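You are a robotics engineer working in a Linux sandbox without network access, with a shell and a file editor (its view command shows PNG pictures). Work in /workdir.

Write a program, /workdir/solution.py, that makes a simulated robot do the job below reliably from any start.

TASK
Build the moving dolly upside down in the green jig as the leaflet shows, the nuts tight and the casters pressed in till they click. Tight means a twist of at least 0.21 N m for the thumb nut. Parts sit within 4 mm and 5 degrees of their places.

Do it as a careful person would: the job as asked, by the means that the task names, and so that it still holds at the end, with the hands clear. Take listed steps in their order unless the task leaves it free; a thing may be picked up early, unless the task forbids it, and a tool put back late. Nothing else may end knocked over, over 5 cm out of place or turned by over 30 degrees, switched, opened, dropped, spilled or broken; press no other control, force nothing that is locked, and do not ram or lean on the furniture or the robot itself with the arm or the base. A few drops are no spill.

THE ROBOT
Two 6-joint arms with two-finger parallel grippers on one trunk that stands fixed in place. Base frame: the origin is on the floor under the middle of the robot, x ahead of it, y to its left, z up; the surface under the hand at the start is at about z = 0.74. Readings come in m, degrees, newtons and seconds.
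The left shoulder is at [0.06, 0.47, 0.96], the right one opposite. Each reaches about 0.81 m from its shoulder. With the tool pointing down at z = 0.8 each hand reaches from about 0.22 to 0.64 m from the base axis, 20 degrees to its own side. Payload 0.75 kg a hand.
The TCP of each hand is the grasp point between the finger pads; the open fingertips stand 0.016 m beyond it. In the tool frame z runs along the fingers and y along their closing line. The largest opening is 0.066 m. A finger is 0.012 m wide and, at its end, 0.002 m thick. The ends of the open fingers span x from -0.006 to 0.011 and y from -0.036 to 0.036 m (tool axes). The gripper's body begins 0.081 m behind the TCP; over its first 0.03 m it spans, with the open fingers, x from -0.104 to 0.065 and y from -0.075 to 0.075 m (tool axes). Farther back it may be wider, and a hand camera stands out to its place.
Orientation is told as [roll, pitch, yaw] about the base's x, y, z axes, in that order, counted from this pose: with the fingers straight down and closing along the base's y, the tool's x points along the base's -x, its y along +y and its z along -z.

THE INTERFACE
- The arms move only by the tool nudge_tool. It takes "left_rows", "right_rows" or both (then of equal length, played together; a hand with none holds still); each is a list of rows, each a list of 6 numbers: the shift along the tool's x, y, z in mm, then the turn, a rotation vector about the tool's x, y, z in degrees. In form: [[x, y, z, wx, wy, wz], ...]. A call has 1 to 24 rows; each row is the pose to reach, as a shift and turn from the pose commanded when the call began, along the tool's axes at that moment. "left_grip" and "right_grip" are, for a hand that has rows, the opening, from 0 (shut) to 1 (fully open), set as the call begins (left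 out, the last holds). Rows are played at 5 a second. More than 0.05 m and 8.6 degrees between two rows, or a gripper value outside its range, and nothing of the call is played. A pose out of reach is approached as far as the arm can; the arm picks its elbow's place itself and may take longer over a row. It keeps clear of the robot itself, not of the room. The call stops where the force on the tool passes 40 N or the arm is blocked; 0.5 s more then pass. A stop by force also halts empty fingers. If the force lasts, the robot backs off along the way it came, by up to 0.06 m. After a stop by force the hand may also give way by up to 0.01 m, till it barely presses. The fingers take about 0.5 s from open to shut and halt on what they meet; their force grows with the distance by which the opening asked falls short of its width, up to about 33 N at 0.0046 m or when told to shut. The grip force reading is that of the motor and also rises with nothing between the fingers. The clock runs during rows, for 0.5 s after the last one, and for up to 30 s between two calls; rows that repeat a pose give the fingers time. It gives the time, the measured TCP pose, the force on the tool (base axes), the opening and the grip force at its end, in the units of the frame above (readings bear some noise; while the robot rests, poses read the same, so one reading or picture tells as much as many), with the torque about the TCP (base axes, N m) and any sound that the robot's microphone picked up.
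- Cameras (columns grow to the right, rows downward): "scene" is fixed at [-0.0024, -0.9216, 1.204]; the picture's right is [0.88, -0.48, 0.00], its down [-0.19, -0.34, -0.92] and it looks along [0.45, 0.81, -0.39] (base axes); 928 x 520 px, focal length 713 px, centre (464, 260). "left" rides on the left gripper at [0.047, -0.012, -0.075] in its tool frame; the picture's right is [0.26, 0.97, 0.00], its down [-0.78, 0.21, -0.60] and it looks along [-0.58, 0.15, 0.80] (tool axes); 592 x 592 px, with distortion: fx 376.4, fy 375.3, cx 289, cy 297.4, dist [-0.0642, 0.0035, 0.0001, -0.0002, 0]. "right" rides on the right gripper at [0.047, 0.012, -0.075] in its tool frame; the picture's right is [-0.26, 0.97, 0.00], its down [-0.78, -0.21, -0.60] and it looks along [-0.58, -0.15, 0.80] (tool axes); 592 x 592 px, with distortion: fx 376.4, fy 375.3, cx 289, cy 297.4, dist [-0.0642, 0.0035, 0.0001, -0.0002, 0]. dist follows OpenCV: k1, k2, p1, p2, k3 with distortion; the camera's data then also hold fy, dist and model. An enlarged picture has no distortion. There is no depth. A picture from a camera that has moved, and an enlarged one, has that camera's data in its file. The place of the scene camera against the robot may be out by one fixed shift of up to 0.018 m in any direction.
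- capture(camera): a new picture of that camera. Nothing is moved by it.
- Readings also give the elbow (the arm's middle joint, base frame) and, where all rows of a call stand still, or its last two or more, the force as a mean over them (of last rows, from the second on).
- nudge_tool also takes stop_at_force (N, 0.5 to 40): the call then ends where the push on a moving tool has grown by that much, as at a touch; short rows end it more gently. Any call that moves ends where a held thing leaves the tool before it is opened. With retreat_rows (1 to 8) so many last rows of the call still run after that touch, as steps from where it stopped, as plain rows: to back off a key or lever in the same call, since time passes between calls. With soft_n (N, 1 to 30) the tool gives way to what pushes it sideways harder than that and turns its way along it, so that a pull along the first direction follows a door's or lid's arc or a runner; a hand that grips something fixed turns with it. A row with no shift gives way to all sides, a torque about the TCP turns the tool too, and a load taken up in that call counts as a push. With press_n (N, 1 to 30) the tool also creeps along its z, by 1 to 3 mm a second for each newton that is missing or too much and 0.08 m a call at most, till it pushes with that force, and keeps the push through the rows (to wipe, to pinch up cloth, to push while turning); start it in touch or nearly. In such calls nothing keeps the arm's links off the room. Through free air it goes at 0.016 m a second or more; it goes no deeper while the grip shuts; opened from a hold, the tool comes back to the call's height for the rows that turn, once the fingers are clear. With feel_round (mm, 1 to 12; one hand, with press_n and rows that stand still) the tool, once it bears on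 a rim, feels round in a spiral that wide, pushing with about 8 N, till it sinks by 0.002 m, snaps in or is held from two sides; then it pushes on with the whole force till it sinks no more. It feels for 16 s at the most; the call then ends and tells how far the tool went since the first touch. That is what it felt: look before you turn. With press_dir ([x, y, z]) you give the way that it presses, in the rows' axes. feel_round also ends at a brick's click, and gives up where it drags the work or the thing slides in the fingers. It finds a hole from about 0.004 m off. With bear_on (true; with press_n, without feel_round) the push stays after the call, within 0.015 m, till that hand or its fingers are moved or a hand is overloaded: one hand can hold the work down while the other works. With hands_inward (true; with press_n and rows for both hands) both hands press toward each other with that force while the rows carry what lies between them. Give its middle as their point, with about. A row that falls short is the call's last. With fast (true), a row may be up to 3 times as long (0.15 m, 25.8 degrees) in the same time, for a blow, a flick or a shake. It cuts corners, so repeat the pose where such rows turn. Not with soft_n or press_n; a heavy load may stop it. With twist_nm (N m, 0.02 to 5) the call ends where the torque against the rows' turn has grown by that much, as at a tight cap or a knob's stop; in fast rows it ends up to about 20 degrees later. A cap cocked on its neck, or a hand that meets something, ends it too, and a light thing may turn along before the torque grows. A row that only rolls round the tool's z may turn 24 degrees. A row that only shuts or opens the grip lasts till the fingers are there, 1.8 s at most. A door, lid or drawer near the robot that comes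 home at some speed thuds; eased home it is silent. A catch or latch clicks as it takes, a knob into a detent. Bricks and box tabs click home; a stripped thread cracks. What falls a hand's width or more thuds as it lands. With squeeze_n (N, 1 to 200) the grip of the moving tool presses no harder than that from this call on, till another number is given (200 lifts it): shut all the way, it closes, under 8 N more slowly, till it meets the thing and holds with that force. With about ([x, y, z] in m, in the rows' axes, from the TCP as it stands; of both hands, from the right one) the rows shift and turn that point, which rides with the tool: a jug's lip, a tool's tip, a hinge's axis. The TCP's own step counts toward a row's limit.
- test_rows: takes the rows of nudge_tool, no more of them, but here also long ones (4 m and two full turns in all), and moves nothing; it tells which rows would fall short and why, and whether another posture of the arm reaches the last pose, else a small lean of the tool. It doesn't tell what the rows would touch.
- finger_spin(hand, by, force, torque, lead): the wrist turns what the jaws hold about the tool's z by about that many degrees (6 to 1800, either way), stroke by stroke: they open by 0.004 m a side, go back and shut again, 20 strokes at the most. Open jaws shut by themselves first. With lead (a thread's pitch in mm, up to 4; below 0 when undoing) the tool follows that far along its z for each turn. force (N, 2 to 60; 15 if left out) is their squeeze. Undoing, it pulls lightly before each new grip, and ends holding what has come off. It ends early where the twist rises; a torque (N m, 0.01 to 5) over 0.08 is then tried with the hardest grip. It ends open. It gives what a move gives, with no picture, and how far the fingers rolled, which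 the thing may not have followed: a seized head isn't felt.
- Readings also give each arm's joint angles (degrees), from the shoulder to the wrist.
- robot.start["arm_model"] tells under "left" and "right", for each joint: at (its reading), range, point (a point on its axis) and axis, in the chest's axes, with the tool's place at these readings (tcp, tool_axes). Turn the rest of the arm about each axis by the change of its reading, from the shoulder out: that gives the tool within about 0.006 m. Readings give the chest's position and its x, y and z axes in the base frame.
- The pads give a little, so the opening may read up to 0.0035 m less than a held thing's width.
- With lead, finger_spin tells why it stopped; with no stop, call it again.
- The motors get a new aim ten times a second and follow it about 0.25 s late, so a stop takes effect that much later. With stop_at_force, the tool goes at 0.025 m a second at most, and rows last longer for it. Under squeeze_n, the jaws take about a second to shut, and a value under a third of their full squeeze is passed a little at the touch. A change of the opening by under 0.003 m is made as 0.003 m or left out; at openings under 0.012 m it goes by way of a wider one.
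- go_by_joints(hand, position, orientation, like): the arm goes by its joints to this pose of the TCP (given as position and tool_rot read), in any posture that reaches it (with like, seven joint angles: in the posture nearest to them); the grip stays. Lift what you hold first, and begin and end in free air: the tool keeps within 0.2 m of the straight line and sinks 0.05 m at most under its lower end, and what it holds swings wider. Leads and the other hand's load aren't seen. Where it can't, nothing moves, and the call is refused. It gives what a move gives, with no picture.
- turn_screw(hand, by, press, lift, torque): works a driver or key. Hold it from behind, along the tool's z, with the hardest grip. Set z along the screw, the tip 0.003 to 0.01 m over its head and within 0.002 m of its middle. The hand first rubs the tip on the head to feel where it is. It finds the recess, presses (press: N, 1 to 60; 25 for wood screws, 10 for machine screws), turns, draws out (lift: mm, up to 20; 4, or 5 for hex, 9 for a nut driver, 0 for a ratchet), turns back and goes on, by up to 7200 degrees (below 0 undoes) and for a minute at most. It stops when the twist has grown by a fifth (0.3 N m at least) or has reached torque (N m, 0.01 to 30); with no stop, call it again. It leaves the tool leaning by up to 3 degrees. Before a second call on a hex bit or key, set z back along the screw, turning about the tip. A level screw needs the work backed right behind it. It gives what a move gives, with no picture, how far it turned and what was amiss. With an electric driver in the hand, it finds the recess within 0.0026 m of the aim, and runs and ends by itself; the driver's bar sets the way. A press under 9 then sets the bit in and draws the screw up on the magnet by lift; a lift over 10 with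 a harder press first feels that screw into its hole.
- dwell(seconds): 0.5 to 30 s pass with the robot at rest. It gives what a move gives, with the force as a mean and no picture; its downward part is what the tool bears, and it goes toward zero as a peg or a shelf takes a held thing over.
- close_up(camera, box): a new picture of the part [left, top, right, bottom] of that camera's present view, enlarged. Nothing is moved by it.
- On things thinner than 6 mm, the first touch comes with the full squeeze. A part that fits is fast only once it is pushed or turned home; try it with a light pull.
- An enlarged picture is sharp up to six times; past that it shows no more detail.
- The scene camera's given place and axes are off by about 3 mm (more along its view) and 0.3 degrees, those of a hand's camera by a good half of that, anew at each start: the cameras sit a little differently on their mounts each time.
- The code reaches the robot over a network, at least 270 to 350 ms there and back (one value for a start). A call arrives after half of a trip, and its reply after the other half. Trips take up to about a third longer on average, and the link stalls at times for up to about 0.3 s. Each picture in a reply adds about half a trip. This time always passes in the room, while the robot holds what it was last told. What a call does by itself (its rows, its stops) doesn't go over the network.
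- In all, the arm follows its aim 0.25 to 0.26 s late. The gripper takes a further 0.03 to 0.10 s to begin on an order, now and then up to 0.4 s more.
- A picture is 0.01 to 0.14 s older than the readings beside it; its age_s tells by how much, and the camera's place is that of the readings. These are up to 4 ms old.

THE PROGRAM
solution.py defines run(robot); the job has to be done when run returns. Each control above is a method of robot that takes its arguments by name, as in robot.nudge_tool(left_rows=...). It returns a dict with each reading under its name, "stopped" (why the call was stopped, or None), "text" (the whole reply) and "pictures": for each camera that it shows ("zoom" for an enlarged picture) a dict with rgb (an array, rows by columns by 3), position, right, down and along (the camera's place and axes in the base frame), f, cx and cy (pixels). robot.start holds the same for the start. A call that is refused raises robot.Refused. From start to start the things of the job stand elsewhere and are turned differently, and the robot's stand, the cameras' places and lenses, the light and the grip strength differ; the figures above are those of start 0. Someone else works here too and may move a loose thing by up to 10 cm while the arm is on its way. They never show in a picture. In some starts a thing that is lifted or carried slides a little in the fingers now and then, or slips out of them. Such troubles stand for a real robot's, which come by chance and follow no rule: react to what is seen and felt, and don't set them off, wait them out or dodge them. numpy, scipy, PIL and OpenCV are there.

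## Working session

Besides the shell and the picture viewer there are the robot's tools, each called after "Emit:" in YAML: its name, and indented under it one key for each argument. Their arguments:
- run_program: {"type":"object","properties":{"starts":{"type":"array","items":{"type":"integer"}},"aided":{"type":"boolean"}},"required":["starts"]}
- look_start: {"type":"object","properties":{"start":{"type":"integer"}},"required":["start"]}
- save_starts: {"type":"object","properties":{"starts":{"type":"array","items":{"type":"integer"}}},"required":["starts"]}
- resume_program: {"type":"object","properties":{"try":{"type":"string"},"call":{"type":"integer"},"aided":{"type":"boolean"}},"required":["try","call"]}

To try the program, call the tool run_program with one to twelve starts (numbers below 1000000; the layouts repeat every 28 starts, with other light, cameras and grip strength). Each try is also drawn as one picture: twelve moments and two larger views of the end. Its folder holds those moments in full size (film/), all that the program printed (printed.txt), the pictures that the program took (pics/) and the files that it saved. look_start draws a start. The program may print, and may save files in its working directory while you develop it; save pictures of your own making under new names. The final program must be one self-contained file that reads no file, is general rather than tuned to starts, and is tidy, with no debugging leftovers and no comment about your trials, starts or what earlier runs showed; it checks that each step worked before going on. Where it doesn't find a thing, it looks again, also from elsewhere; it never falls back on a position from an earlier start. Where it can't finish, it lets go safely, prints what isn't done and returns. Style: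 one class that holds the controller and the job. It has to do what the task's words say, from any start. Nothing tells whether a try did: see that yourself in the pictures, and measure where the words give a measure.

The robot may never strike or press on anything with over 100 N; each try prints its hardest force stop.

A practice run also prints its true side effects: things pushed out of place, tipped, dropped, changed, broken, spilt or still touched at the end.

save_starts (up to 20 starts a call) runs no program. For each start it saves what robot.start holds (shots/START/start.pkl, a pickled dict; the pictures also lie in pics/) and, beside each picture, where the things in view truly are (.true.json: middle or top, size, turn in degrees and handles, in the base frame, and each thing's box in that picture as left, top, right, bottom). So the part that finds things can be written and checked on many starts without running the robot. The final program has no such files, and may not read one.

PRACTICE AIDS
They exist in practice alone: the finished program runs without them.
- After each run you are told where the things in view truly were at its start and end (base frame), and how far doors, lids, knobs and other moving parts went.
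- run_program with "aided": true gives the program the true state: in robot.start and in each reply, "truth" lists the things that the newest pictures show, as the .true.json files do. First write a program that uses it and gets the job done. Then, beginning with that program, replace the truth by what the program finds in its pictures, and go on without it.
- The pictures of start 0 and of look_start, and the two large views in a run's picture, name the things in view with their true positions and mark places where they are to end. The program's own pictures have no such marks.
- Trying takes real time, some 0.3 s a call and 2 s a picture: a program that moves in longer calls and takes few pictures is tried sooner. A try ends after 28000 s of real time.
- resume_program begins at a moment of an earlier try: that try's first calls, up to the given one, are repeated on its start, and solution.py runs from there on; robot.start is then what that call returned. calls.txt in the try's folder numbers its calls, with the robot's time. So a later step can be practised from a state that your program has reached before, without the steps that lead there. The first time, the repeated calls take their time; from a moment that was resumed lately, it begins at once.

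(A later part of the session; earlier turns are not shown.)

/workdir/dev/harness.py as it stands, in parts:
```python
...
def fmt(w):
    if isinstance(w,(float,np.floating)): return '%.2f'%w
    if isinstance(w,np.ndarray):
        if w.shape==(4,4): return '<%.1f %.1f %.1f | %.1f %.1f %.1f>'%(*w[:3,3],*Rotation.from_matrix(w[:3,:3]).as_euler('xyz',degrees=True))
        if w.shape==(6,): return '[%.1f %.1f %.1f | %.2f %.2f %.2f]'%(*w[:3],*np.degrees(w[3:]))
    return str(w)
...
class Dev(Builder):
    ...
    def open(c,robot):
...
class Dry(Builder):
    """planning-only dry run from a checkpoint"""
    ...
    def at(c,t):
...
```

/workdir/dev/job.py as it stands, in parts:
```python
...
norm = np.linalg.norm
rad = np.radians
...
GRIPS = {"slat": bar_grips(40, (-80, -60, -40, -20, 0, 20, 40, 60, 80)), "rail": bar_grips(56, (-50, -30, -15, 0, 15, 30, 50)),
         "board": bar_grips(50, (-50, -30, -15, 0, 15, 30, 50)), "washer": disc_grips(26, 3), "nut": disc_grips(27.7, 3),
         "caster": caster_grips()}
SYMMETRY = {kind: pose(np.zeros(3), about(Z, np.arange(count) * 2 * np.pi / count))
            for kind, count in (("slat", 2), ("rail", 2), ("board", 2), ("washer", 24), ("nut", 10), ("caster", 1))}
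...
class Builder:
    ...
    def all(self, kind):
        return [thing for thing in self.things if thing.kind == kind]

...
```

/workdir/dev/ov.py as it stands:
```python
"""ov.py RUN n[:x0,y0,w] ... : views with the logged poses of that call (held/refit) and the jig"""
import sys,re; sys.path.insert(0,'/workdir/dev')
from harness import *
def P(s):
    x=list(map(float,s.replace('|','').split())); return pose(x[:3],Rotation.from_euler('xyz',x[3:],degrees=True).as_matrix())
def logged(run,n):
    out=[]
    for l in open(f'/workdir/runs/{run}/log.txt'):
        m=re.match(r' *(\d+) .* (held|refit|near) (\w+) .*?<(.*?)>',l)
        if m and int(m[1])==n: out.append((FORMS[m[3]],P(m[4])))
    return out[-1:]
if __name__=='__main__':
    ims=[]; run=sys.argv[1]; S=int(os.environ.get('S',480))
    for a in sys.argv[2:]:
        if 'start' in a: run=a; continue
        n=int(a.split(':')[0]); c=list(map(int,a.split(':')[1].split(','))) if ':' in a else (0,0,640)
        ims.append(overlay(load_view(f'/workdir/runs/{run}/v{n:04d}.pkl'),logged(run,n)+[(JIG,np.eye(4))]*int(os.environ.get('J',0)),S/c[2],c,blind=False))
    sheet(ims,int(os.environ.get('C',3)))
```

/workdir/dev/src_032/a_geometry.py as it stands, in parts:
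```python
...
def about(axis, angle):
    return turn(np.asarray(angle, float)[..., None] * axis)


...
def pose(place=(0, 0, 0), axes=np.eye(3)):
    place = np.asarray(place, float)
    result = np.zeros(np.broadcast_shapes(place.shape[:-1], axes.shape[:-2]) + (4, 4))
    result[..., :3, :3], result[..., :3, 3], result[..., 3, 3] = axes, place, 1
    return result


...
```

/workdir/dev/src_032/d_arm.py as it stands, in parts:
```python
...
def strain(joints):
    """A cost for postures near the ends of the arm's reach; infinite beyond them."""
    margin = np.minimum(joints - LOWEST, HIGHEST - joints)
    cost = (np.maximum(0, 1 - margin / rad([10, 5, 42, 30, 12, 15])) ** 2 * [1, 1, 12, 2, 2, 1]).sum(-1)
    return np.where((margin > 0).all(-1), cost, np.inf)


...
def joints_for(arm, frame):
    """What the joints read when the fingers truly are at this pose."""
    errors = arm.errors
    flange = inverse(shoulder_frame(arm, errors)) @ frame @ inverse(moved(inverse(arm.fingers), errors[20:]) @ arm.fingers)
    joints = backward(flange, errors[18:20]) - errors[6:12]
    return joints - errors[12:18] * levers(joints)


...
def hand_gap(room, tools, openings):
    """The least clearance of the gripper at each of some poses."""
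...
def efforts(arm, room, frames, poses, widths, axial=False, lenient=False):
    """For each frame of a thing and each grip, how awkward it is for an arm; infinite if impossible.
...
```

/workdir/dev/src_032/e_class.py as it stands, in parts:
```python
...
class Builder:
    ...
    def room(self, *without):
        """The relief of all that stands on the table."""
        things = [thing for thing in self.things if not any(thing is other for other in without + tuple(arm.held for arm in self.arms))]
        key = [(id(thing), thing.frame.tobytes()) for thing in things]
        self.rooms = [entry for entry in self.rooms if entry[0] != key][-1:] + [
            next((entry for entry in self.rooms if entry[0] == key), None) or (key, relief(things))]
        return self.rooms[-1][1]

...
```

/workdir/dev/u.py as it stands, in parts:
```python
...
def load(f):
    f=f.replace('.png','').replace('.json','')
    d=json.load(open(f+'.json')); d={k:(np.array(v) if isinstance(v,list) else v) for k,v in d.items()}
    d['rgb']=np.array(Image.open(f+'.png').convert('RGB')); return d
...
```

View /workdir/m.png

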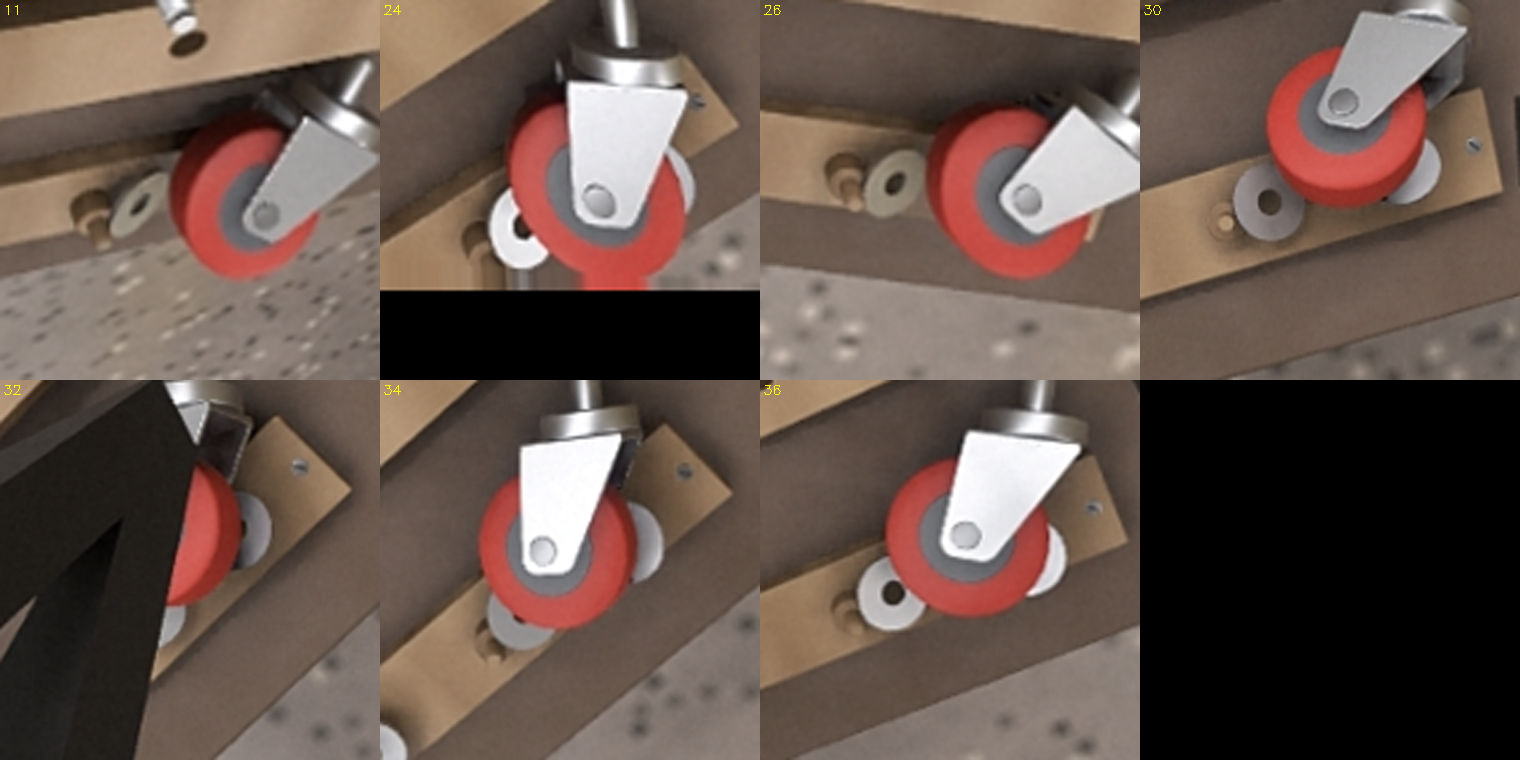

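```bash
cd /workdir; W=170 dev/lg 032_start11 | grep -v -E 'follow|jig|adjust' | awk '$1>=405' | grep -v -E ' (NUT|step|offset) ' | tail -75
```

```text
409 803s fetch washer right <2.1 0.0 12.7 | 180.0 -5.0 180.0> 26.00 <-77.6 99.4 58.0 | 0.0 0.0 0.0>
411 809s refit washer 0.72 194 <-83.8 -415.1 17.1 | 0.9 0.9 0.1> [1.6 0.2 0.1 | -0.13 -0.24 0.06]
415 817s closed 24.80 31.10 [-0.3 -1.1 -0.2 | 0.05 0.01 0.12]
417 819s held washer 24.80 0.63 204 <-83.3 -414.8 48.0 | -0.3 -2.0 0.6> [-0.2 1.2 -0.3 | -1.21 -2.78 -0.00]
417 819s bring 1.02 <-77.6 99.4 58.0 | 0.0 0.0 -60.0>
419 825s held washer 24.80 0.71 207 <-76.2 100.8 92.2 | 0.5 1.5 -59.7> [0.0 -0.0 0.0 | 1.37 0.21 0.47]
423 831s held washer 24.80 0.63 205 <-77.6 99.0 62.7 | 0.3 0.7 -59.1> [0.0 -0.1 0.0 | 0.55 -0.20 1.10]
423 831s over [-0.9 -0.3 4.1 | 0.68 0.01 1.05]
425 833s held washer 24.80 0.57 206 <-77.4 98.8 58.2 | -0.2 -0.4 -58.9> [0.1 -0.1 -0.4 | -0.78 0.02 0.90]
425 833s over [-0.7 -0.5 -0.5 | -0.59 -0.07 1.18]
428 837s refit washer 0.70 193 <-77.3 98.8 53.0 | -0.3 -0.7 -58.9> [0.1 0.0 0.9 | -0.26 -0.11 0.04]
428 837s laid washer [-0.9 -0.9 0.1 | -0.69 -0.36 1.30]
428 837s DONE washer
428 837s plans 0.94 0.94
428 837s fetch washer right <1.0 0.0 13.0 | 180.0 0.0 180.0> 26.00 <77.5 -100.0 58.0 | 0.0 0.0 0.0>
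430 843s refit washer 0.63 200 <34.7 -414.9 17.5 | 0.5 1.1 0.1> [0.0 0.4 0.1 | -0.05 -0.28 0.09]
434 850s closed 24.80 30.60 [-0.9 -0.4 0.3 | 0.19 0.02 -0.34]
436 853s held washer 24.80 0.62 205 <34.2 -414.0 48.0 | 1.0 0.3 -0.2> [0.9 0.4 0.5 | 0.39 -0.91 0.13]
436 853s bring 1.60 <77.5 -100.0 58.0 | 0.0 0.0 75.0>
438 858s held washer 24.80 0.71 206 <77.4 -100.8 94.1 | 0.1 0.3 74.5> [-0.1 -0.0 0.2 | -0.13 0.07 -0.18]
442 864s held washer 24.80 0.66 206 <76.7 -100.0 61.9 | 0.3 -0.5 74.9> [0.1 0.3 -0.5 | 0.80 0.01 0.16]
442 864s over [-0.6 -0.1 3.7 | 0.64 0.16 -0.07]
444 866s held washer 24.80 0.66 207 <77.5 -99.6 57.4 | -0.4 0.0 74.7> [0.0 0.0 -0.1 | 0.08 -0.19 -0.04]
444 866s over [0.2 0.3 -0.8 | -0.07 -0.34 -0.22]
447 870s refit washer 0.72 193 <77.8 -99.3 52.5 | -0.4 -0.3 74.7> [0.3 0.2 1.1 | 0.30 -0.13 -0.00]
447 870s laid washer [0.5 0.6 0.2 | 0.19 -0.52 -0.22]
447 870s DONE washer
447 870s plans 0.94 0.94
447 870s fetch washer right <0.9 -0.5 13.0 | 180.0 0.0 150.0> 26.00 <-78.5 -99.9 58.0 | 0.0 0.0 0.0>
449 875s refit washer 0.63 198 <-24.3 -415.0 17.3 | 0.3 0.3 0.0> [1.0 0.3 -0.1 | -0.13 -0.14 0.02]
453 883s closed 23.10 30.50 [0.0 -0.4 1.2 | 0.08 -0.18 -0.23]
455 885s held washer 23.10 0.60 193 <-21.9 -414.6 49.3 | -1.2 -0.1 -0.1> [1.1 -0.4 0.2 | -1.40 0.08 0.10]
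455 885s bring 2.95 <-78.5 -99.9 58.0 | 0.0 0.0 45.0>
457 889s held washer 23.10 0.72 194 <-79.5 -99.4 91.1 | -0.3 -0.1 45.5> [0.2 0.0 -0.3 | 0.04 -0.38 0.52]
461 896s held washer 23.10 0.62 192 <-77.4 -99.6 63.1 | 0.1 -0.2 45.5> [0.0 -0.0 -0.1 | -0.03 -0.09 0.30]
461 896s over [0.8 0.2 4.6 | 0.07 -0.18 0.48]
463 898s held washer 23.10 0.62 192 <-77.8 -100.2 57.0 | 0.1 -0.2 45.9> [0.1 0.0 -0.2 | 0.02 -0.17 0.53]
463 898s over [0.4 -0.4 -1.4 | 0.11 -0.24 0.86]
466 902s refit washer 0.68 190 <-78.6 -100.5 52.3 | -0.3 -0.9 45.9> [-0.8 -0.3 1.3 | 0.17 -0.74 0.05]
466 902s laid washer [-0.0 -0.7 -0.1 | 0.24 -1.13 0.97]
466 902s DONE washer
466 902s MARK lay_washers call 466
466 902s plans inf 10.75
466 902s fetch nut right <-1.7 -1.3 12.7 | 180.0 -5.0 36.0> 27.70 <-150.2 -8.4 7.3 | 0.0 0.0 120.0>
469 913s refit nut 0.05 230 <203.9 -312.5 7.7 | -0.3 0.1 9.2> [-1.6 1.2 -0.0 | 0.02 0.05 11.95]
469 913s TROUBLE the nut is not where it was
478 935s near nut 0.00 None
478 935s locate nut 0.75 <259.3 -286.3 7.6 | 0.4 -0.1 7.2>
478 935s plans inf inf
478 935s TROUBLE no arm can take the nut where it has to go
478 935s plans 12.40 12.40
478 935s fetch nut right <-5.4 -3.9 12.4 | -180.0 35.0 -144.0> 27.70 <86.2 -231.4 7.3 | 0.0 0.0 30.0>
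480 949s refit nut 0.72 208 <305.2 -327.5 7.8 | -0.0 0.0 -26.2> [1.1 0.7 0.3 | -0.23 -0.01 -8.19]
484 957s closed 0.00 24.70 [-0.4 0.1 -0.4 | 0.38 -0.09 0.34]
486 961s TROUBLE the fingers missed the nut
494 978s near nut 0.00 None
494 978s locate nut 0.75 <395.2 -352.1 7.6 | -0.1 0.1 7.8>
494 978s plans inf inf
494 978s TROUBLE no arm can take the nut where it has to go
504 1005s near nut 0.67 <394.7 -352.1 8.4 | -0.3 0.3 36.6>
504 1005s plans inf inf
504 1005s TROUBLE no arm can take the nut where it has to go
504 1005s TROUBLE no arm can take the nut where it has to go
513 1034s near nut 0.72 <259.0 -286.4 7.9 | 0.0 -0.2 7.4>
513 1034s plans inf inf
513 1034s TROUBLE no arm can take the nut where it has to go
522 1060s near nut 0.74 <258.8 -286.5 7.7 | 0.1 -0.0 7.5>
522 1060s plans inf inf
522 1060s TROUBLE no arm can take the nut where it has to go
531 1086s near nut 0.73 <258.8 -286.4 7.9 | 0.2 0.0 7.1>
531 1086s plans inf inf
531 1086s TROUBLE no arm can take the nut where it has to go
540 1113s near nut 0.69 <258.7 -286.6 7.7 | -0.2 0.1 7.8>
540 1113s plans inf inf
540 1113s TROUBLE no arm can take the nut where it has to go
```

```bash
cd /workdir; ls ck | tr '\n' ' '; cat > /tmp/a.py <<'E'
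import sys; sys.path.insert(0,'/workdir/dev')
from harness import *
b=Dry.at(902)
for t in b.things: print(t.kind,fmt(t.frame),t.home is not None)
nut=min(b.all('nut'),key=lambda n:norm(n.frame[:2,3]-[204,-312]))
nut.frame=pose([259,-286.3,7.5],about(Z,rad(7)))
g=GRIPS['nut']; room=b.room(nut); arm=b.right
fr=nut.frame@SYMMETRY['nut']
tools=fr[:,None]@g.poses
np.set_printoptions(precision=0,linewidth=250)
print(strain(joints_for(arm,tools)))
print(hand_gap(room,tools.reshape(-1,4,4),35).reshape(10,-1))
print(efforts(arm,room,fr,g.poses,g.widths))
print(arm.shoulder+arm.errors[:3])
E
python3 /tmp/a.py
```

```text
1127.0_0.25_0.00.pkl 1283.3_0.25_0.02.pkl 1293.0_0.25_-0.17.pkl 131.4_0.36_-0.50.pkl 132.1_0.35_-0.50.pkl 133.8_0.36_-0.50.pkl 135.0_0.36_-0.50.pkl 136.3_0.36_-0.50.pkl 136.9_0.36_-0.51.pkl 137.0_0.36_-0.50.pkl 137.4_0.36_-0.50.pkl 1371.6_0.25_-0.17.pkl 1377.0_0.25_-0.18.pkl 138.2_0.36_-0.51.pkl 1389.6_0.25_-0.18.pkl 144.5_0.25_-0.50.pkl 147.1_0.25_-0.50.pkl 147.2_0.25_-0.50.pkl 148.6_0.25_-0.50.pkl 1564.5_0.25_-0.18.pkl 176.6_0.25_-0.17.pkl 177.8_0.25_-0.18.pkl 179.8_0.25_-0.18.pkl 184.5_0.25_-0.17.pkl 1906.8_0.25_-0.22.pkl 1909.4_0.25_-0.22.pkl 2045.1_0.25_-0.23.pkl 220.5_0.25_-0.07.pkl 222.9_0.25_-0.09.pkl 255.9_0.25_-0.07.pkl 294.5_0.44_-0.50.pkl 306.1_0.44_-0.50.pkl 353.6_0.45_-0.50.pkl 366.3_0.25_-0.09.pkl 378.8_0.25_-0.08.pkl 404.4_0.37_-0.50.pkl 410.4_0.25_-0.50.pkl 429.5_0.36_-0.50.pkl 435.5_0.25_-0.50.pkl 447.5_0.25_-0.18.pkl 457.8_0.37_-0.50.pkl 478.6_0.25_-0.18.pkl 482.0_0.37_-0.50.pkl 507.8_0.37_-0.50.pkl 512.9_0.37_-0.51.pkl 526.7_0.25_0.01.pkl 543.7_0.37_-0.50.pkl 564.5_0.37_-0.50.pkl 592.4_0.25_0.01.pkl 614.6_0.25_-0.18.pkl 621.2_0.25_-0.18.pkl 626.1_0.25_-0.17.pkl 655.1_0.25_-0.18.pkl 670.7_0.25_-0.18.pkl 685.3_0.37_-0.50.pkl 687.5_0.25_-0.17.pkl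 701.2_0.25_-0.17.pkl 719.2_0.25_-0.18.pkl 752.0_0.25_-0.18.pkl 867.3_0.37_-0.50.pkl 902.0_0.25_-0.18.pkl neighbour <0.0 0.0 0.0 | 0.0 0.0 0.0> False
jig <0.0 0.0 0.0 | 0.0 0.0 0.0> True
pedestal <-381.0 -387.7 217.5 | 0.0 0.0 0.0> False
leaflet <231.7 -62.7 0.1 | -0.3 0.9 0.1> False
board <77.9 0.5 33.0 | 0.0 0.0 -90.0> True
board <-78.3 -0.6 33.0 | 0.0 0.0 -89.9> True
rack <4.7 -320.4 0.2 | -0.1 -0.1 -0.0> True
rail <-0.5 -99.9 12.0 | 0.0 0.0 -0.1> True
rail <0.4 99.4 12.0 | 0.0 0.0 180.0> True
slat <0.1 0.4 12.0 | 0.0 0.0 0.3> True
holder <10.8 -415.8 -0.0 | -0.1 0.2 -0.0> False
caster <-174.6 -130.8 15.7 | 82.0 10.0 111.3> False
caster <-142.0 -440.9 16.2 | 93.1 0.3 161.4> False
caster <117.5 -320.0 19.3 | 0.0 -0.0 0.0> False
caster <-174.4 -258.7 16.1 | -92.6 2.4 -177.1> False
nut <172.8 -395.0 7.8 | 0.0 0.1 -9.7> False
nut <-40.2 -378.8 7.5 | 0.3 0.1 -14.4> False
nut <205.4 -313.7 7.7 | -0.3 0.0 -2.7> False
nut <304.1 -328.2 7.5 | 0.2 0.1 -18.0> False
washer <77.6 99.0 52.0 | 0.0 0.0 90.3> True
washer <-78.5 -100.6 52.0 | 0.0 0.0 46.0> True
washer <-78.5 98.5 52.0 | 0.0 0.0 -58.7> True
washer <77.9 -99.4 52.0 | 0.0 0.0 74.8> True
[[inf inf inf  0.  0.  0.  1. inf inf inf inf inf inf inf inf inf inf inf inf inf inf]
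 [ 0.  0.  0.  0.  0.  1.  3. inf inf inf inf inf inf inf inf inf inf inf inf inf inf]
 [inf inf inf inf inf inf inf inf inf inf inf inf inf inf inf inf inf inf inf inf inf]
 [inf inf inf inf inf inf inf inf inf inf inf inf inf inf inf inf inf inf inf inf inf]
 [inf inf inf inf inf inf inf inf inf inf inf inf inf inf inf  1.  0.  0.  0.  0.  0.]
 [inf inf inf inf inf inf inf inf inf inf inf inf inf inf inf inf inf inf inf inf inf]
 [inf inf inf inf inf inf inf inf inf inf inf inf inf inf  3.  1.  0.  0.  0.  0.  0.]
 [inf inf inf inf inf inf inf inf inf inf inf inf inf inf inf inf inf inf inf inf inf]
 [inf inf inf inf inf inf inf inf inf inf inf inf inf inf inf inf inf inf inf inf inf]
 [ 0.  0.  0.  0.  0.  1. inf inf inf inf inf inf inf inf inf inf inf inf inf inf inf]]
[[ -70.  -59.  -49.  -46.  -47.  -47.  -46.  -46.  -71. -102. -132. -150. -160. -168. -160. -173. -196. -189. -195. -213. -220.]
 [ -31.  -22.  -22.  -23.  -23.  -24.  -23.  -47.  -71.  -96. -121. -144. -158. -164. -186. -203. -202. -219. -237. -253. -266.]
 [   1.    2.    2.    2.    3.    3.    3.    2.   -2.  -34. -100. -106. -113. -120. -129. -137. -145. -154. -163. -173. -181.]
 [   1.    2.    2.   -0.  -71.  -80.  -72.  -87.  -81.  -74.  -86.  -78.  -86.  -78.  -74.  -75.  -78.  -79.  -79.  -80.  -79.]
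 [-222. -209. -198. -181. -164. -149. -132. -117. -106.  -96.  -84.  -74.  -72.  -72.  -71.  -71.  -70.  -70.  -70.  -69.  -69.]
 [-243. -232. -221. -208. -190. -173. -158. -143. -127. -109.  -92.  -74.  -56.  -54.  -53.  -53.  -52.  -52.  -51.  -51.  -49.]
 [-227. -215. -198. -185. -173. -161. -147. -134. -120. -105.  -90.  -76.  -61.  -46.  -31.  -31.  -30.  -30.  -29.  -29.  -32.]
 [-176. -167. -159. -150. -142. -134. -125. -118. -112. -105.  -93.  -79.  -32.  -12.   -5.   -2.   -0.    2.    2.    2.   -8.]
 [ -78.  -77.  -77.  -76.  -75.  -76.  -75.  -78.  -87.  -80.  -88.  -76.  -84.  -91.  -85.  -84.  -67.   -2.    0.    0.   -8.]
 [ -67.  -67.  -68.  -68.  -69.  -67.  -68.  -68.  -69.  -69.  -78.  -89. -106. -122. -138. -155. -170. -187. -201. -215. -228.]]
[[inf inf inf inf inf inf inf inf inf inf inf inf inf inf inf inf inf inf inf inf inf]
 [inf inf inf inf inf inf inf inf inf inf inf inf inf inf inf inf inf inf inf inf inf]
 [inf inf inf inf inf inf inf inf inf inf inf inf inf inf inf inf inf inf inf inf inf]
 [inf inf inf inf inf inf inf inf inf inf inf inf inf inf inf inf inf inf inf inf inf]
 [inf inf inf inf inf inf inf inf inf inf inf inf inf inf inf inf inf inf inf inf inf]
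 [inf inf inf inf inf inf inf inf inf inf inf inf inf inf inf inf inf inf inf inf inf]
 [inf inf inf inf inf inf inf inf inf inf inf inf inf inf inf inf inf inf inf inf inf]
 [inf inf inf inf inf inf inf inf inf inf inf inf inf inf inf inf inf inf inf inf inf]
 [inf inf inf inf inf inf inf inf inf inf inf inf inf inf inf inf inf inf inf inf inf]
 [inf inf inf inf inf inf inf inf inf inf inf inf inf inf inf inf inf inf inf inf inf]]
[-381. -388.  217.]
```

```bash
cd /workdir; for r in runs/032_start*; do echo $r; grep -A9 'fetch nut' $r/log.txt | grep -E 'fetch nut|refit nut|closed|held nut' | awk '/fetch/{n=0} {n++; if(n<=4) print}' | sed -E 's/^ *([0-9]+) +[0-9.]+ c[0-9]+ //' | awk '/fetch/{printf "\n  %s lean %s", $3, $9} /refit/{printf " at %s %s yawstep %s", $5,$6,$NF} /closed/{printf " closed %s err %s %s %s", $2,$4,$5,$6} /held/{printf " | held %s q%s %s %s %s %s %s %s", $3,$4,$(NF-6),$(NF-5),$(NF-4),$(NF-2),$(NF-1),$NF}'; echo; done
```

```text
runs/032_start0

  right lean -30.0 at <-165.1 -88.5 yawstep 0.48] closed 27.40 err [0.0 -0.3 -0.8 | held 27.40 q0.66 [0.3 0.2 0.3 0.07 0.09 0.40]
  right lean -10.0 at <-177.8 -181.0 yawstep -1.24] closed 26.00 err [0.6 -0.5 -0.2 | held 26.00 q0.54 [-1.0 0.8 1.7 0.27 -8.86 -2.27]
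  right lean -5.0 at <197.3 -282.6 yawstep -0.67] closed 26.00 err [1.2 -0.1 0.3 | held 25.90 q0.73 [-1.4 0.0 0.8 0.35 0.39 1.62]
  right lean 25.0 at <272.4 -268.4 yawstep 1.28] closed 27.40 err [-0.5 0.7 -0.8 | held 27.40 q0.78 [-0.1 -0.9 1.0 -0.27 0.35 0.54]
runs/032_start1

runs/032_start10

runs/032_start11

  right lean -5.0 at <203.9 -312.5 yawstep 11.95]
  right lean 35.0 at <305.2 -327.5 yawstep -8.19] closed 0.00 err [-0.4 0.1 -0.4
runs/032_start2

  right lean 30.0 at <191.6 -172.7 yawstep 0.28] closed 27.30 err [-0.3 -0.3 -0.5 | held 27.30 q0.78 [0.2 0.2 0.2 0.22 0.12 0.05]
  right lean 5.0 at <84.4 -257.9 yawstep -0.17] closed 25.80 err [-0.9 -0.2 -0.2 | held 25.80 q0.77 [0.0 -0.9 0.0 0.45 -0.00 5.63]
  right lean 5.0 at <180.4 -247.4 yawstep -1.38] closed 27.60 err [-1.0 -0.7 0.3 | held 27.60 q0.70 [0.5 0.5 -0.0 -0.25 -0.58 -0.57]
  right lean 25.0 at <269.0 -428.7 yawstep 0.72] closed 25.80 err [-0.7 -0.6 0.5 | held 25.80 q0.77 [0.3 0.5 0.6 0.03 0.38 -1.94]
runs/032_start3

  right lean 30.0 at <169.9 -210.3 yawstep 0.54] closed 27.60 err [1.0 0.4 0.4 | held 27.60 q0.78 [-0.6 -0.4 0.5 -0.17 0.31 -0.03]
  right lean 5.0 at <149.2 -268.7 yawstep 0.46] closed 27.30 err [-0.2 0.6 0.1 | held 27.30 q0.76 [0.1 -0.6 0.9 -0.25 0.42 0.35]
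  right lean 0.0 at <191.0 -386.7 yawstep -1.88] closed 27.60 err [-1.1 0.1 0.5 | held 27.60 q0.73 [0.8 -0.3 0.3 -0.54 0.01 -0.61]
  right lean -20.0 at <265.5 -403.4 yawstep 0.95] closed 27.60 err [-0.3 0.6 0.4 | held 27.60 q0.67 [0.3 -0.5 0.6 1.50 0.60 1.47]
runs/032_start5

  right lean -30.0 at <171.9 -139.2 yawstep -0.80] closed 26.20 err [0.0 0.4 0.3 | held 26.20 q0.67 [-0.1 -0.4 0.9 -0.31 -0.10 -0.79]
  right lean 5.0 at <112.9 -210.1 yawstep 1.22] closed 26.20 err [0.5 0.3 0.3 | held 26.20 q0.70 [0.5 0.1 0.5 0.16 -0.33 0.37]
  right lean -15.0 at <-146.8 -372.7 yawstep 0.40] closed 25.90 err [1.3 0.4 -0.2 | held 25.90 q0.66 [-0.0 -1.0 -0.3 -0.39 -0.26 1.27]
  right lean -10.0 at <-118.4 -451.4 yawstep 0.18] closed 26.20 err [-0.1 0.5 -0.1 | held 26.20 q0.56 [0.1 -0.5 0.4 -0.25 -0.55 -3.01]
runs/032_start6

runs/032_start7

runs/032_start8

  right lean 30.0 at <165.4 -196.3 yawstep -0.97] closed 27.50 err [0.2 0.7 -0.2 | held 27.50 q0.79 [-0.1 -0.4 1.0 -0.05 -0.12 -0.51]
  right lean 10.0 at <1.0 -367.3 yawstep -0.32] closed 27.50 err [-0.1 -0.6 0.5 | held 27.50 q0.71 [0.4 0.2 0.2 -0.11 -0.47 -0.09]
  right lean 30.0 at <271.0 -249.1 yawstep 0.42] closed 27.40 err [-1.2 0.7 -0.5 | held 27.40 q0.77 [-0.3 -0.8 1.3 -0.63 0.37 0.80]
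  right lean 0.0 at <163.8 -376.7 yawstep -1.11] closed 27.50 err [-0.7 -0.9 -0.6 | held 27.50 q0.69 [0.8 1.0 1.1 -1.06 0.60 -0.63]
```

```bash
cd /workdir; python3 - <<'E'
import pickle
C=pickle.load(open('runs/032_start11/calls.pkl','rb'))
for n,c,k,r in C:
    if 479<=n<=486: print(n,c,k.get('right_grip'),r.get('right_position'),r.get('right_width'),r.get('right_ft_force'),r.get('stopped'), r['t'] if 't' in r else '')
E
S=500 python3 dev/ov.py 032_start11 469 480 488
```

```text
479 nudge_tool 1.0 [0.7427, -0.4166, 0.8255] 0.0661 [-0.7, 1.1, 3.0] None 949.7
480 capture None None None None None 
481 nudge_tool 0.5257575757575758 [0.7419, -0.4212, 0.7813] 0.035 [-15.7, -1.2, 3.9] None 952.5
482 nudge_tool None [0.7441, -0.4198, 0.7702] 0.035 [-17.7, -0.8, 4.4] None 954.1
483 nudge_tool None [0.7432, -0.4181, 0.7639] 0.035 [-18.8, -1.0, 4.4] None 956.0
484 nudge_tool 0.0 [0.7436, -0.4179, 0.7636] 0.0 [-17.6, -1.2, 4.9] None 957.5
485 nudge_tool 0.5257575757575758 [0.7437, -0.4157, 0.7639] 0.035 [-15.2, 0.1, 4.4] None 959.0
486 nudge_tool None [0.7429, -0.4157, 0.816] 0.035 [6.0, -0.1, -6.1] None 961.6Traceback (most recent call last):
  File "/workdir/dev/ov.py", line 17, in <module>
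    ims.append(overlay(load_view(f'/workdir/runs/{run}/v{n:04d}.pkl'),logged(run,n)+[(JIG,np.eye(4))]*int(os.environ.get('J',0)),S/c[2],c,blind=False))
                       ~~~~~~~~~^^^^^^^^^^^^^^^^^^^^^^^^^^^^^^^^^^^^^
  File "/workdir/dev/harness.py", line 54, in load_view
    d=pickle.load(open(f,'rb')); rgb=cv2.imdecode(d['jpg'],1)
                  ~~~~^^^^^^^^
FileNotFoundError: [Errno 2] No such file or directory: '/workdir/runs/032_start11/v0488.pkl'
```

View /workdir/m.png

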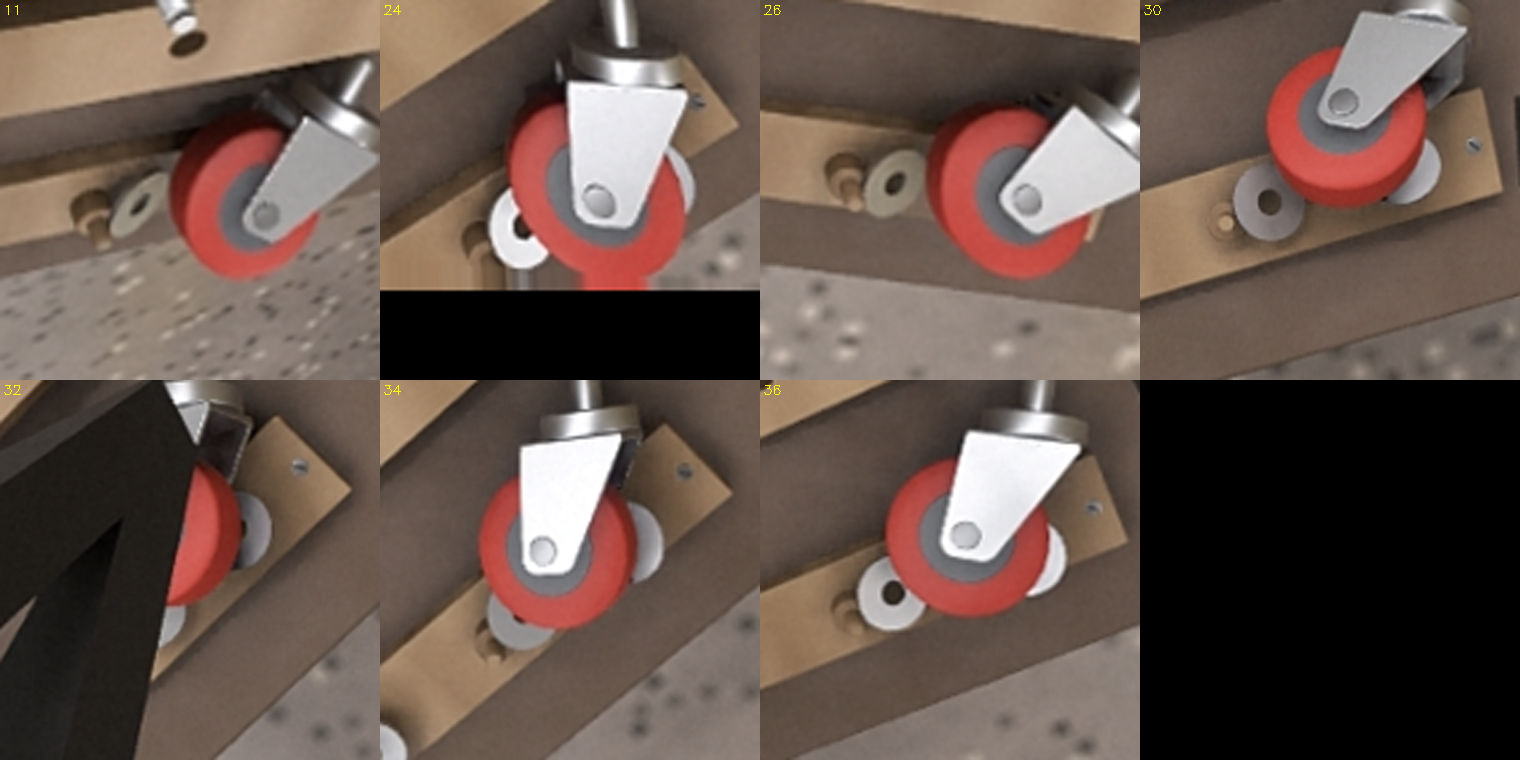

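```bash
cd /workdir; for r in runs/032_start* runs/02[0-9]_start* runs/03[01]_start*; do [ -f $r/log.txt ] && grep -B3 -A4 -E 'not where it was|fingers missed' $r/log.txt | grep -E 'refit|not where|missed|locate|near' | sed -E 's/^ *([0-9]+) +([0-9]+)[0-9.]* c[0-9]+ /\1 \2s /; s/\[.*//; s/\|[^>]*>//' | awk -v r=$(basename $r) 'BEGIN{printf "%s: ", r} {printf "%s; ", $0} END{print ""}' | cut -c1-900; done | grep -v ': $'
```

```text
032_start1: 145 305s refit rail 0.02 337 <93.8 223.4 -1.2  ; 145 305s TROUBLE the rail is not where it was; 154 327s near rail 0.00 None; 154 327s locate rail 0.47 <8.5 298.9 0.3 ; 154 327s locate rail 0.47 <16.9 299.4 1.5 ; 156 334s refit rail 0.35 328 <16.1 300.0 1.6  ; 156 334s TROUBLE the rail is not where it was; 165 355s near rail 0.36 <19.9 298.2 -1.8 ; 165 355s locate rail 0.39 <-18.3 355.3 -0.1 ; 165 355s locate rail 0.39 <-18.3 355.3 -0.1 ; 171 374s near rail 0.37 <19.1 298.6 -4.6 ; 197 423s refit board 0.33 337 <27.3 298.8 -0.6  ; 197 423s TROUBLE the board is not where it was; 206 444s near board 0.53 <27.3 297.7 -0.4 ; 208 450s refit board 0.67 339 <27.3 296.9 -0.9  ; 278 608s refit board 0.40 337 <27.8 296.4 -0.4  ; 278 608s TROUBLE the board is not where it was; 
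032_start10: 293 580s TROUBLE the fingers missed the washer; 301 595s near washer 0.49 <-113.5 -191.2 23.7 ; 301 595s locate washer 0.49 <-113.5 -191.2 23.7 ; 301 595s locate washer 0.53 <-113.4 -191.2 25.2 ; 309 612s TROUBLE the fingers missed the washer; 317 629s near washer 0.56 <-113.6 -190.9 25.3 ; 319 633s refit washer 0.49 212 <-116.7 -192.0 25.3  ; 325 643s TROUBLE the fingers missed the washer; 333 661s near washer 0.58 <-113.2 -191.5 25.6 ; 335 665s refit washer 0.49 213 <-116.9 -192.4 25.5  ; 341 676s TROUBLE the fingers missed the washer; 349 693s near washer 0.52 <-114.0 -191.4 24.6 ; 351 697s refit washer 0.49 213 <-116.9 -192.5 24.6  ; 357 708s TROUBLE the fingers missed the washer; 365 724s near washer 0.52 <-113.9 -191.1 24.4 ; 367 729s refit washer 0.49 211 <-116.9 -191.9 24.5  ; 373 739s TROUBLE the fingers missed the washer; 381 756s near washer 0.55 <-113.7 -191.0 25
032_start11: 469 913s refit nut 0.05 230 <203.9 -312.5 7.7  ; 469 913s TROUBLE the nut is not where it was; 478 935s near nut 0.00 None; 478 935s locate nut 0.75 <259.3 -286.3 7.6 ; 486 961s TROUBLE the fingers missed the nut; 494 978s near nut 0.00 None; 494 978s locate nut 0.75 <395.2 -352.1 7.6 ; 
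032_start2: 211 401s refit board 0.22 320 <-25.4 190.9 -0.7  ; 211 401s TROUBLE the board is not where it was; 219 416s near board 0.00 None; 219 416s locate board 0.80 <46.7 252.8 -0.0 ; 
032_start3: 1030 2300s refit caster 0.10 313 <96.8 -150.7 58.7  ; 1030 2300s TROUBLE the caster is not where it was; 1038 2318s refit caster 0.08 799 <94.1 -150.4 57.5  ; 1038 2318s near caster 0.08 <94.1 -150.4 57.5 ; 1038 2318s locate caster 0.17 <31.1 -123.0 25.9 ; 1038 2318s locate caster 0.17 <31.1 -123.0 25.9 ; 
032_start5: 874 1939s refit caster 0.06 286 <241.4 -397.6 14.8  ; 874 1939s TROUBLE the caster is not where it was; 883 1957s refit caster 0.05 793 <239.1 -400.2 13.5  ; 883 1957s near caster 0.05 <239.1 -400.2 13.5 ; 883 1957s locate caster 0.71 <334.2 -415.9 17.7 ; 
032_start6: 521 1040s refit washer 0.33 177 <284.9 -291.0 16.8  ; 521 1040s TROUBLE the washer is not where it was; 530 1061s near washer 0.53 <284.3 -291.7 20.8 ; 532 1070s refit washer 0.19 222 <282.6 -293.4 20.6  ; 532 1070s TROUBLE the washer is not where it was; 541 1091s near washer 0.55 <284.5 -292.6 22.0 ; 543 1100s refit washer 0.15 223 <282.4 -291.5 21.9  ; 543 1100s TROUBLE the washer is not where it was; 551 1120s near washer 0.47 <284.9 -292.2 18.8 ; 551 1120s locate washer 0.47 <284.9 -292.2 18.8 ; 551 1120s locate washer 0.47 <284.9 -292.2 18.8 ; 553 1130s refit washer 0.27 220 <283.5 -294.4 18.8  ; 553 1130s TROUBLE the washer is not where it was; 561 1148s near washer 0.47 <285.7 -291.7 17.5 ; 561 1148s locate washer 0.47 <285.7 -291.7 17.5 ; 561 1148s locate washer 0.49 <285.3 -291.5 18.3 ; 563 1157s refit washer 0.24 203 <284.2 -290.8 18.3  ; 563 1157s TROUBLE the wash
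032_start8: 85 194s refit rail 0.01 336 <-40.5 -229.4 -0.2  ; 85 194s TROUBLE the rail is not where it was; 93 213s near rail 0.46 <-39.7 -213.2 0.0 ; 93 213s locate rail 0.68 <17.9 -213.7 0.0 ; 
021_start1: 65 147s refit rail 0.13 418 <-68.3 -244.9 -0.7  ; 65 147s TROUBLE the rail is not where it was; 
021_start4: 65 152s refit rail 0.01 340 <-39.5 -231.0 -0.1  ; 65 152s TROUBLE the rail is not where it was; 
022_start2: 251 469s refit board 0.07 328 <-99.5 339.1 -0.5  ; 251 469s TROUBLE the board is not where it was; 258 485s locate board 0.73 <-129.1 330.0 -0.6 ; 261 494s refit board 0.82 329 <-128.8 330.3 -1.3  ; 
022_start4: 107 232s refit rail 0.04 427 <39.4 394.3 -0.3  ; 107 232s TROUBLE the rail is not where it was; 114 247s locate rail 0.62 <125.2 369.2 -0.6 ; 116 252s refit rail 0.65 336 <123.8 368.8 -1.4  ; 
031_start1: 573 1311s refit caster 0.36 188 <-164.2 -372.0 1.0  ; 573 1311s TROUBLE the caster is not where it was; 573 1311s TROUBLE the caster is not where it was; 
```

```bash
cd /workdir; S=500 python3 dev/ov.py 032_start11 469 480 480:250,130,150
```

```text
(no output)
```

View /workdir/m.png

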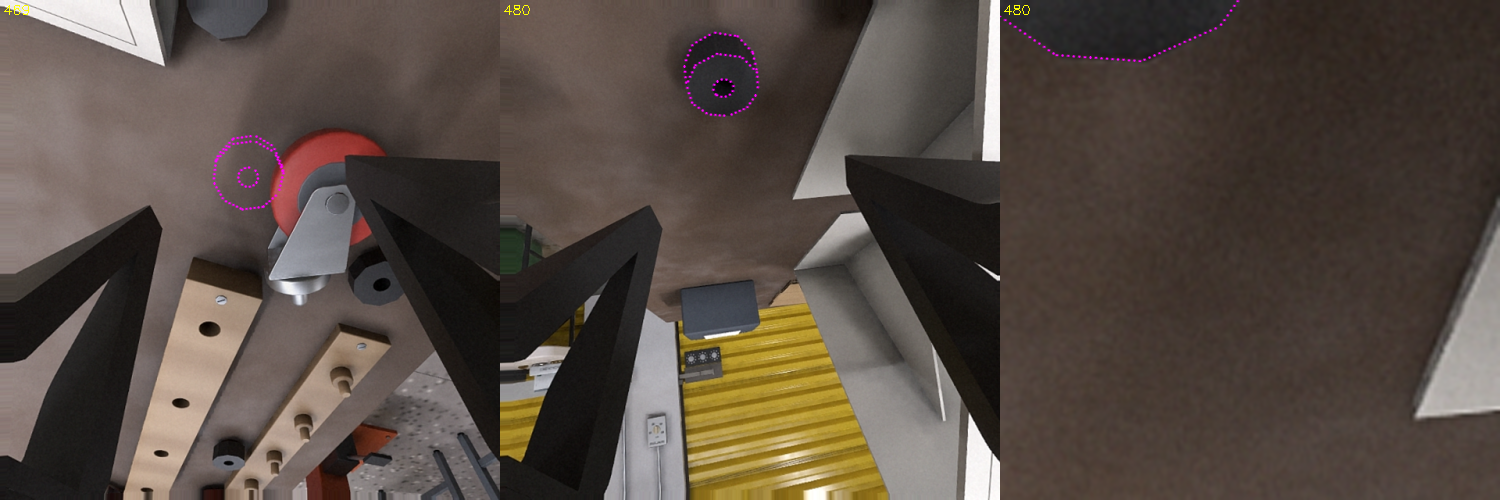

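```bash
cd /workdir; W=170 dev/lg 032_start11 | grep -v -E 'follow|jig|adjust' | sed -n 18,75p
```

```text
64 136s nut <304.1 -328.2 7.5 | 0.2 0.1 -18.0> 0.69
64 136s washer <95.7 -415.3 17.6 | 0.3 0.0 -0.0> 0.78
64 136s washer <-25.3 -415.3 17.4 | 0.4 0.4 -0.0> 0.77
64 136s washer <-85.4 -415.4 17.0 | 1.0 1.2 0.0> 0.76
64 136s washer <34.7 -415.3 17.4 | 0.5 1.4 0.0> 0.76
64 136s MARK survey call 64
64 136s plans 0.00 0.00
64 136s fetch rail right <3.0 0.0 23.0 | 180.0 0.0 180.0> 56.00 <0.0 -100.0 12.0 | 0.0 0.0 0.0>
67 161s refit rail 0.71 335 <0.3 -236.4 -0.1 | -0.2 -0.1 -2.3> [0.7 0.9 0.4 | -0.08 -0.12 0.07]
71 168s closed 55.60 31.10 [-1.0 -0.4 -0.0 | 0.34 0.04 0.30]
73 171s held rail 55.60 0.76 413 <-2.1 -237.0 26.8 | -0.4 -0.1 -2.1> [0.8 0.3 0.4 | -0.16 -0.50 -0.11]
73 171s bring 0.02 <0.0 -100.0 12.0 | 0.0 0.0 0.0>
75 174s held rail 55.60 0.76 408 <-2.6 -99.7 41.5 | -0.2 0.3 0.0> [-0.3 -0.0 -0.1 | -0.04 -0.09 0.02]
75 174s offset 0.70 108 [-0.0 0.5 0.1 | -0.01 -0.01 0.00]
79 180s held rail 55.60 0.77 412 <0.2 -100.4 14.3 | -0.4 -0.1 -0.2> [0.1 0.0 0.1 | 0.02 0.05 -0.01]
79 180s over [0.2 -0.9 2.2 | -0.35 -0.06 -0.22]
81 182s held rail 55.60 0.77 410 <0.1 -99.9 12.3 | -0.3 -0.1 -0.1> [0.2 -0.0 -0.0 | -0.01 -0.07 -0.00]
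81 182s over [0.1 -0.4 0.2 | -0.25 -0.12 -0.10]
84 185s refit rail 0.73 335 <-0.1 -100.1 12.2 | 0.4 0.0 -0.1> [-0.2 -0.2 -0.1 | 0.61 0.17 -0.04]
84 185s offset 0.67 172 [0.4 -0.2 -0.3 | 0.01 0.03 -0.09]
84 185s laid rail [-0.5 0.1 0.6 | 0.34 -0.00 -0.06]
84 185s DONE rail
84 185s plans 3.50 3.50
84 185s fetch slat right <-10.6 0.0 19.4 | 180.0 -30.0 -0.0> 40.00 <0.0 0.0 12.0 | 0.0 0.0 0.0>
86 191s refit slat 0.78 266 <167.6 -82.4 -0.8 | -0.3 -0.0 88.9> [-0.4 -0.6 0.3 | 0.13 0.15 0.21]
90 199s closed 39.20 30.70 [-0.8 0.9 1.0 | 0.17 -0.02 0.10]
92 201s held slat 39.20 0.79 245 <163.3 -83.4 20.7 | 0.8 0.4 88.7> [0.9 0.5 0.6 | -0.00 0.12 -0.38]
92 201s bring 1.95 <0.0 0.0 12.0 | 0.0 0.0 0.0>
96 216s held slat 39.20 0.74 245 <-0.9 -0.5 41.5 | -0.4 -0.1 0.0> [-0.3 -0.0 -0.2 | -0.22 -0.20 -0.09]
96 216s offset 0.52 197 [0.4 0.2 0.3 | -0.02 -0.12 0.08]
100 223s held slat 39.20 0.76 251 <1.7 0.2 16.7 | -0.2 -1.6 0.2> [0.4 -0.1 0.2 | -0.19 -1.32 0.04]
100 223s over [1.3 0.0 4.4 | -0.14 -1.49 0.13]
104 229s held slat 39.20 0.74 252 <0.8 1.3 15.4 | 0.2 -0.2 -0.0> [0.1 0.0 0.0 | 0.03 -0.15 0.03]
104 229s over [0.4 1.1 3.0 | 0.19 -0.04 -0.10]
106 231s held slat 39.20 0.76 251 <0.4 0.5 11.5 | 0.4 -0.0 0.2> [-0.2 0.1 -0.1 | 0.36 0.09 -0.01]
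106 231s over [0.0 0.3 -0.8 | 0.37 0.10 0.14]
109 235s refit slat 0.79 262 <0.7 0.4 11.2 | 0.1 -0.2 0.2> [0.2 -0.1 -0.3 | -0.29 -0.16 0.02]
109 235s offset 0.50 377 [0.6 0.0 0.4 | -0.05 -0.14 -0.06]
109 235s laid slat [0.1 0.4 -1.2 | 0.11 -0.04 0.30]
109 235s DONE slat
109 235s plans 0.41 0.41
109 235s fetch rail left <8.3 0.0 21.0 | 180.0 -20.0 180.0> 56.00 <0.0 100.0 12.0 | 0.0 0.0 0.0>
113 247s refit rail 0.64 348 <8.7 400.9 -1.2 | 1.2 -0.1 4.2> [-0.2 0.5 -0.7 | 1.09 -0.16 -0.13]
117 254s closed 55.60 31.30 [-0.0 0.3 0.4 | 0.10 -0.11 -0.11]
119 257s held rail 55.60 0.63 387 <6.2 400.8 24.1 | -0.0 0.6 4.2> [-0.3 -0.6 0.7 | -1.36 0.01 0.01]
119 257s bring 1.02 <0.0 100.0 12.0 | 0.0 0.0 180.0>
122 267s held rail 55.60 0.55 393 <-3.4 100.6 39.6 | 0.7 0.0 -179.7> [-1.9 -0.4 -0.5 | -0.82 -0.39 0.12]
122 267s offset 0.56 236 [-0.1 -0.8 -0.0 | -0.07 -0.01 0.00]
126 273s held rail 55.60 0.59 389 <2.3 96.2 20.3 | 0.1 0.3 179.8> [0.2 0.3 0.3 | 0.71 0.02 -0.03]
126 273s over [2.5 -2.9 8.3 | 0.01 -0.32 -0.21]
130 279s held rail 55.30 0.59 397 <1.6 97.7 16.5 | 3.0 2.5 179.8> [0.8 -0.9 -7.4 | -2.74 -2.13 -0.16]
130 279s over [1.7 -1.5 4.6 | -2.93 -2.44 -0.23]
134 286s held rail 55.60 0.59 397 <0.9 98.7 16.2 | -0.7 2.1 179.9> [-0.3 0.2 0.0 | 0.67 -1.70 -0.17]
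134 286s over [1.0 -0.5 4.2 | 0.80 -2.13 -0.12]
138 292s held rail 55.60 0.59 399 <1.5 99.8 16.0 | 0.6 2.3 -179.8> [0.3 -0.1 -0.0 | -0.26 -1.91 0.02]
138 292s over [1.7 0.6 4.0 | -0.50 -2.25 0.17]
142 298s held rail 55.60 0.61 399 <0.7 98.6 17.6 | 0.4 1.5 -179.9> [0.2 -0.0 -0.1 | 0.01 -1.32 -0.03]
142 298s over [0.8 -0.6 5.6 | -0.30 -1.47 0.13]
```

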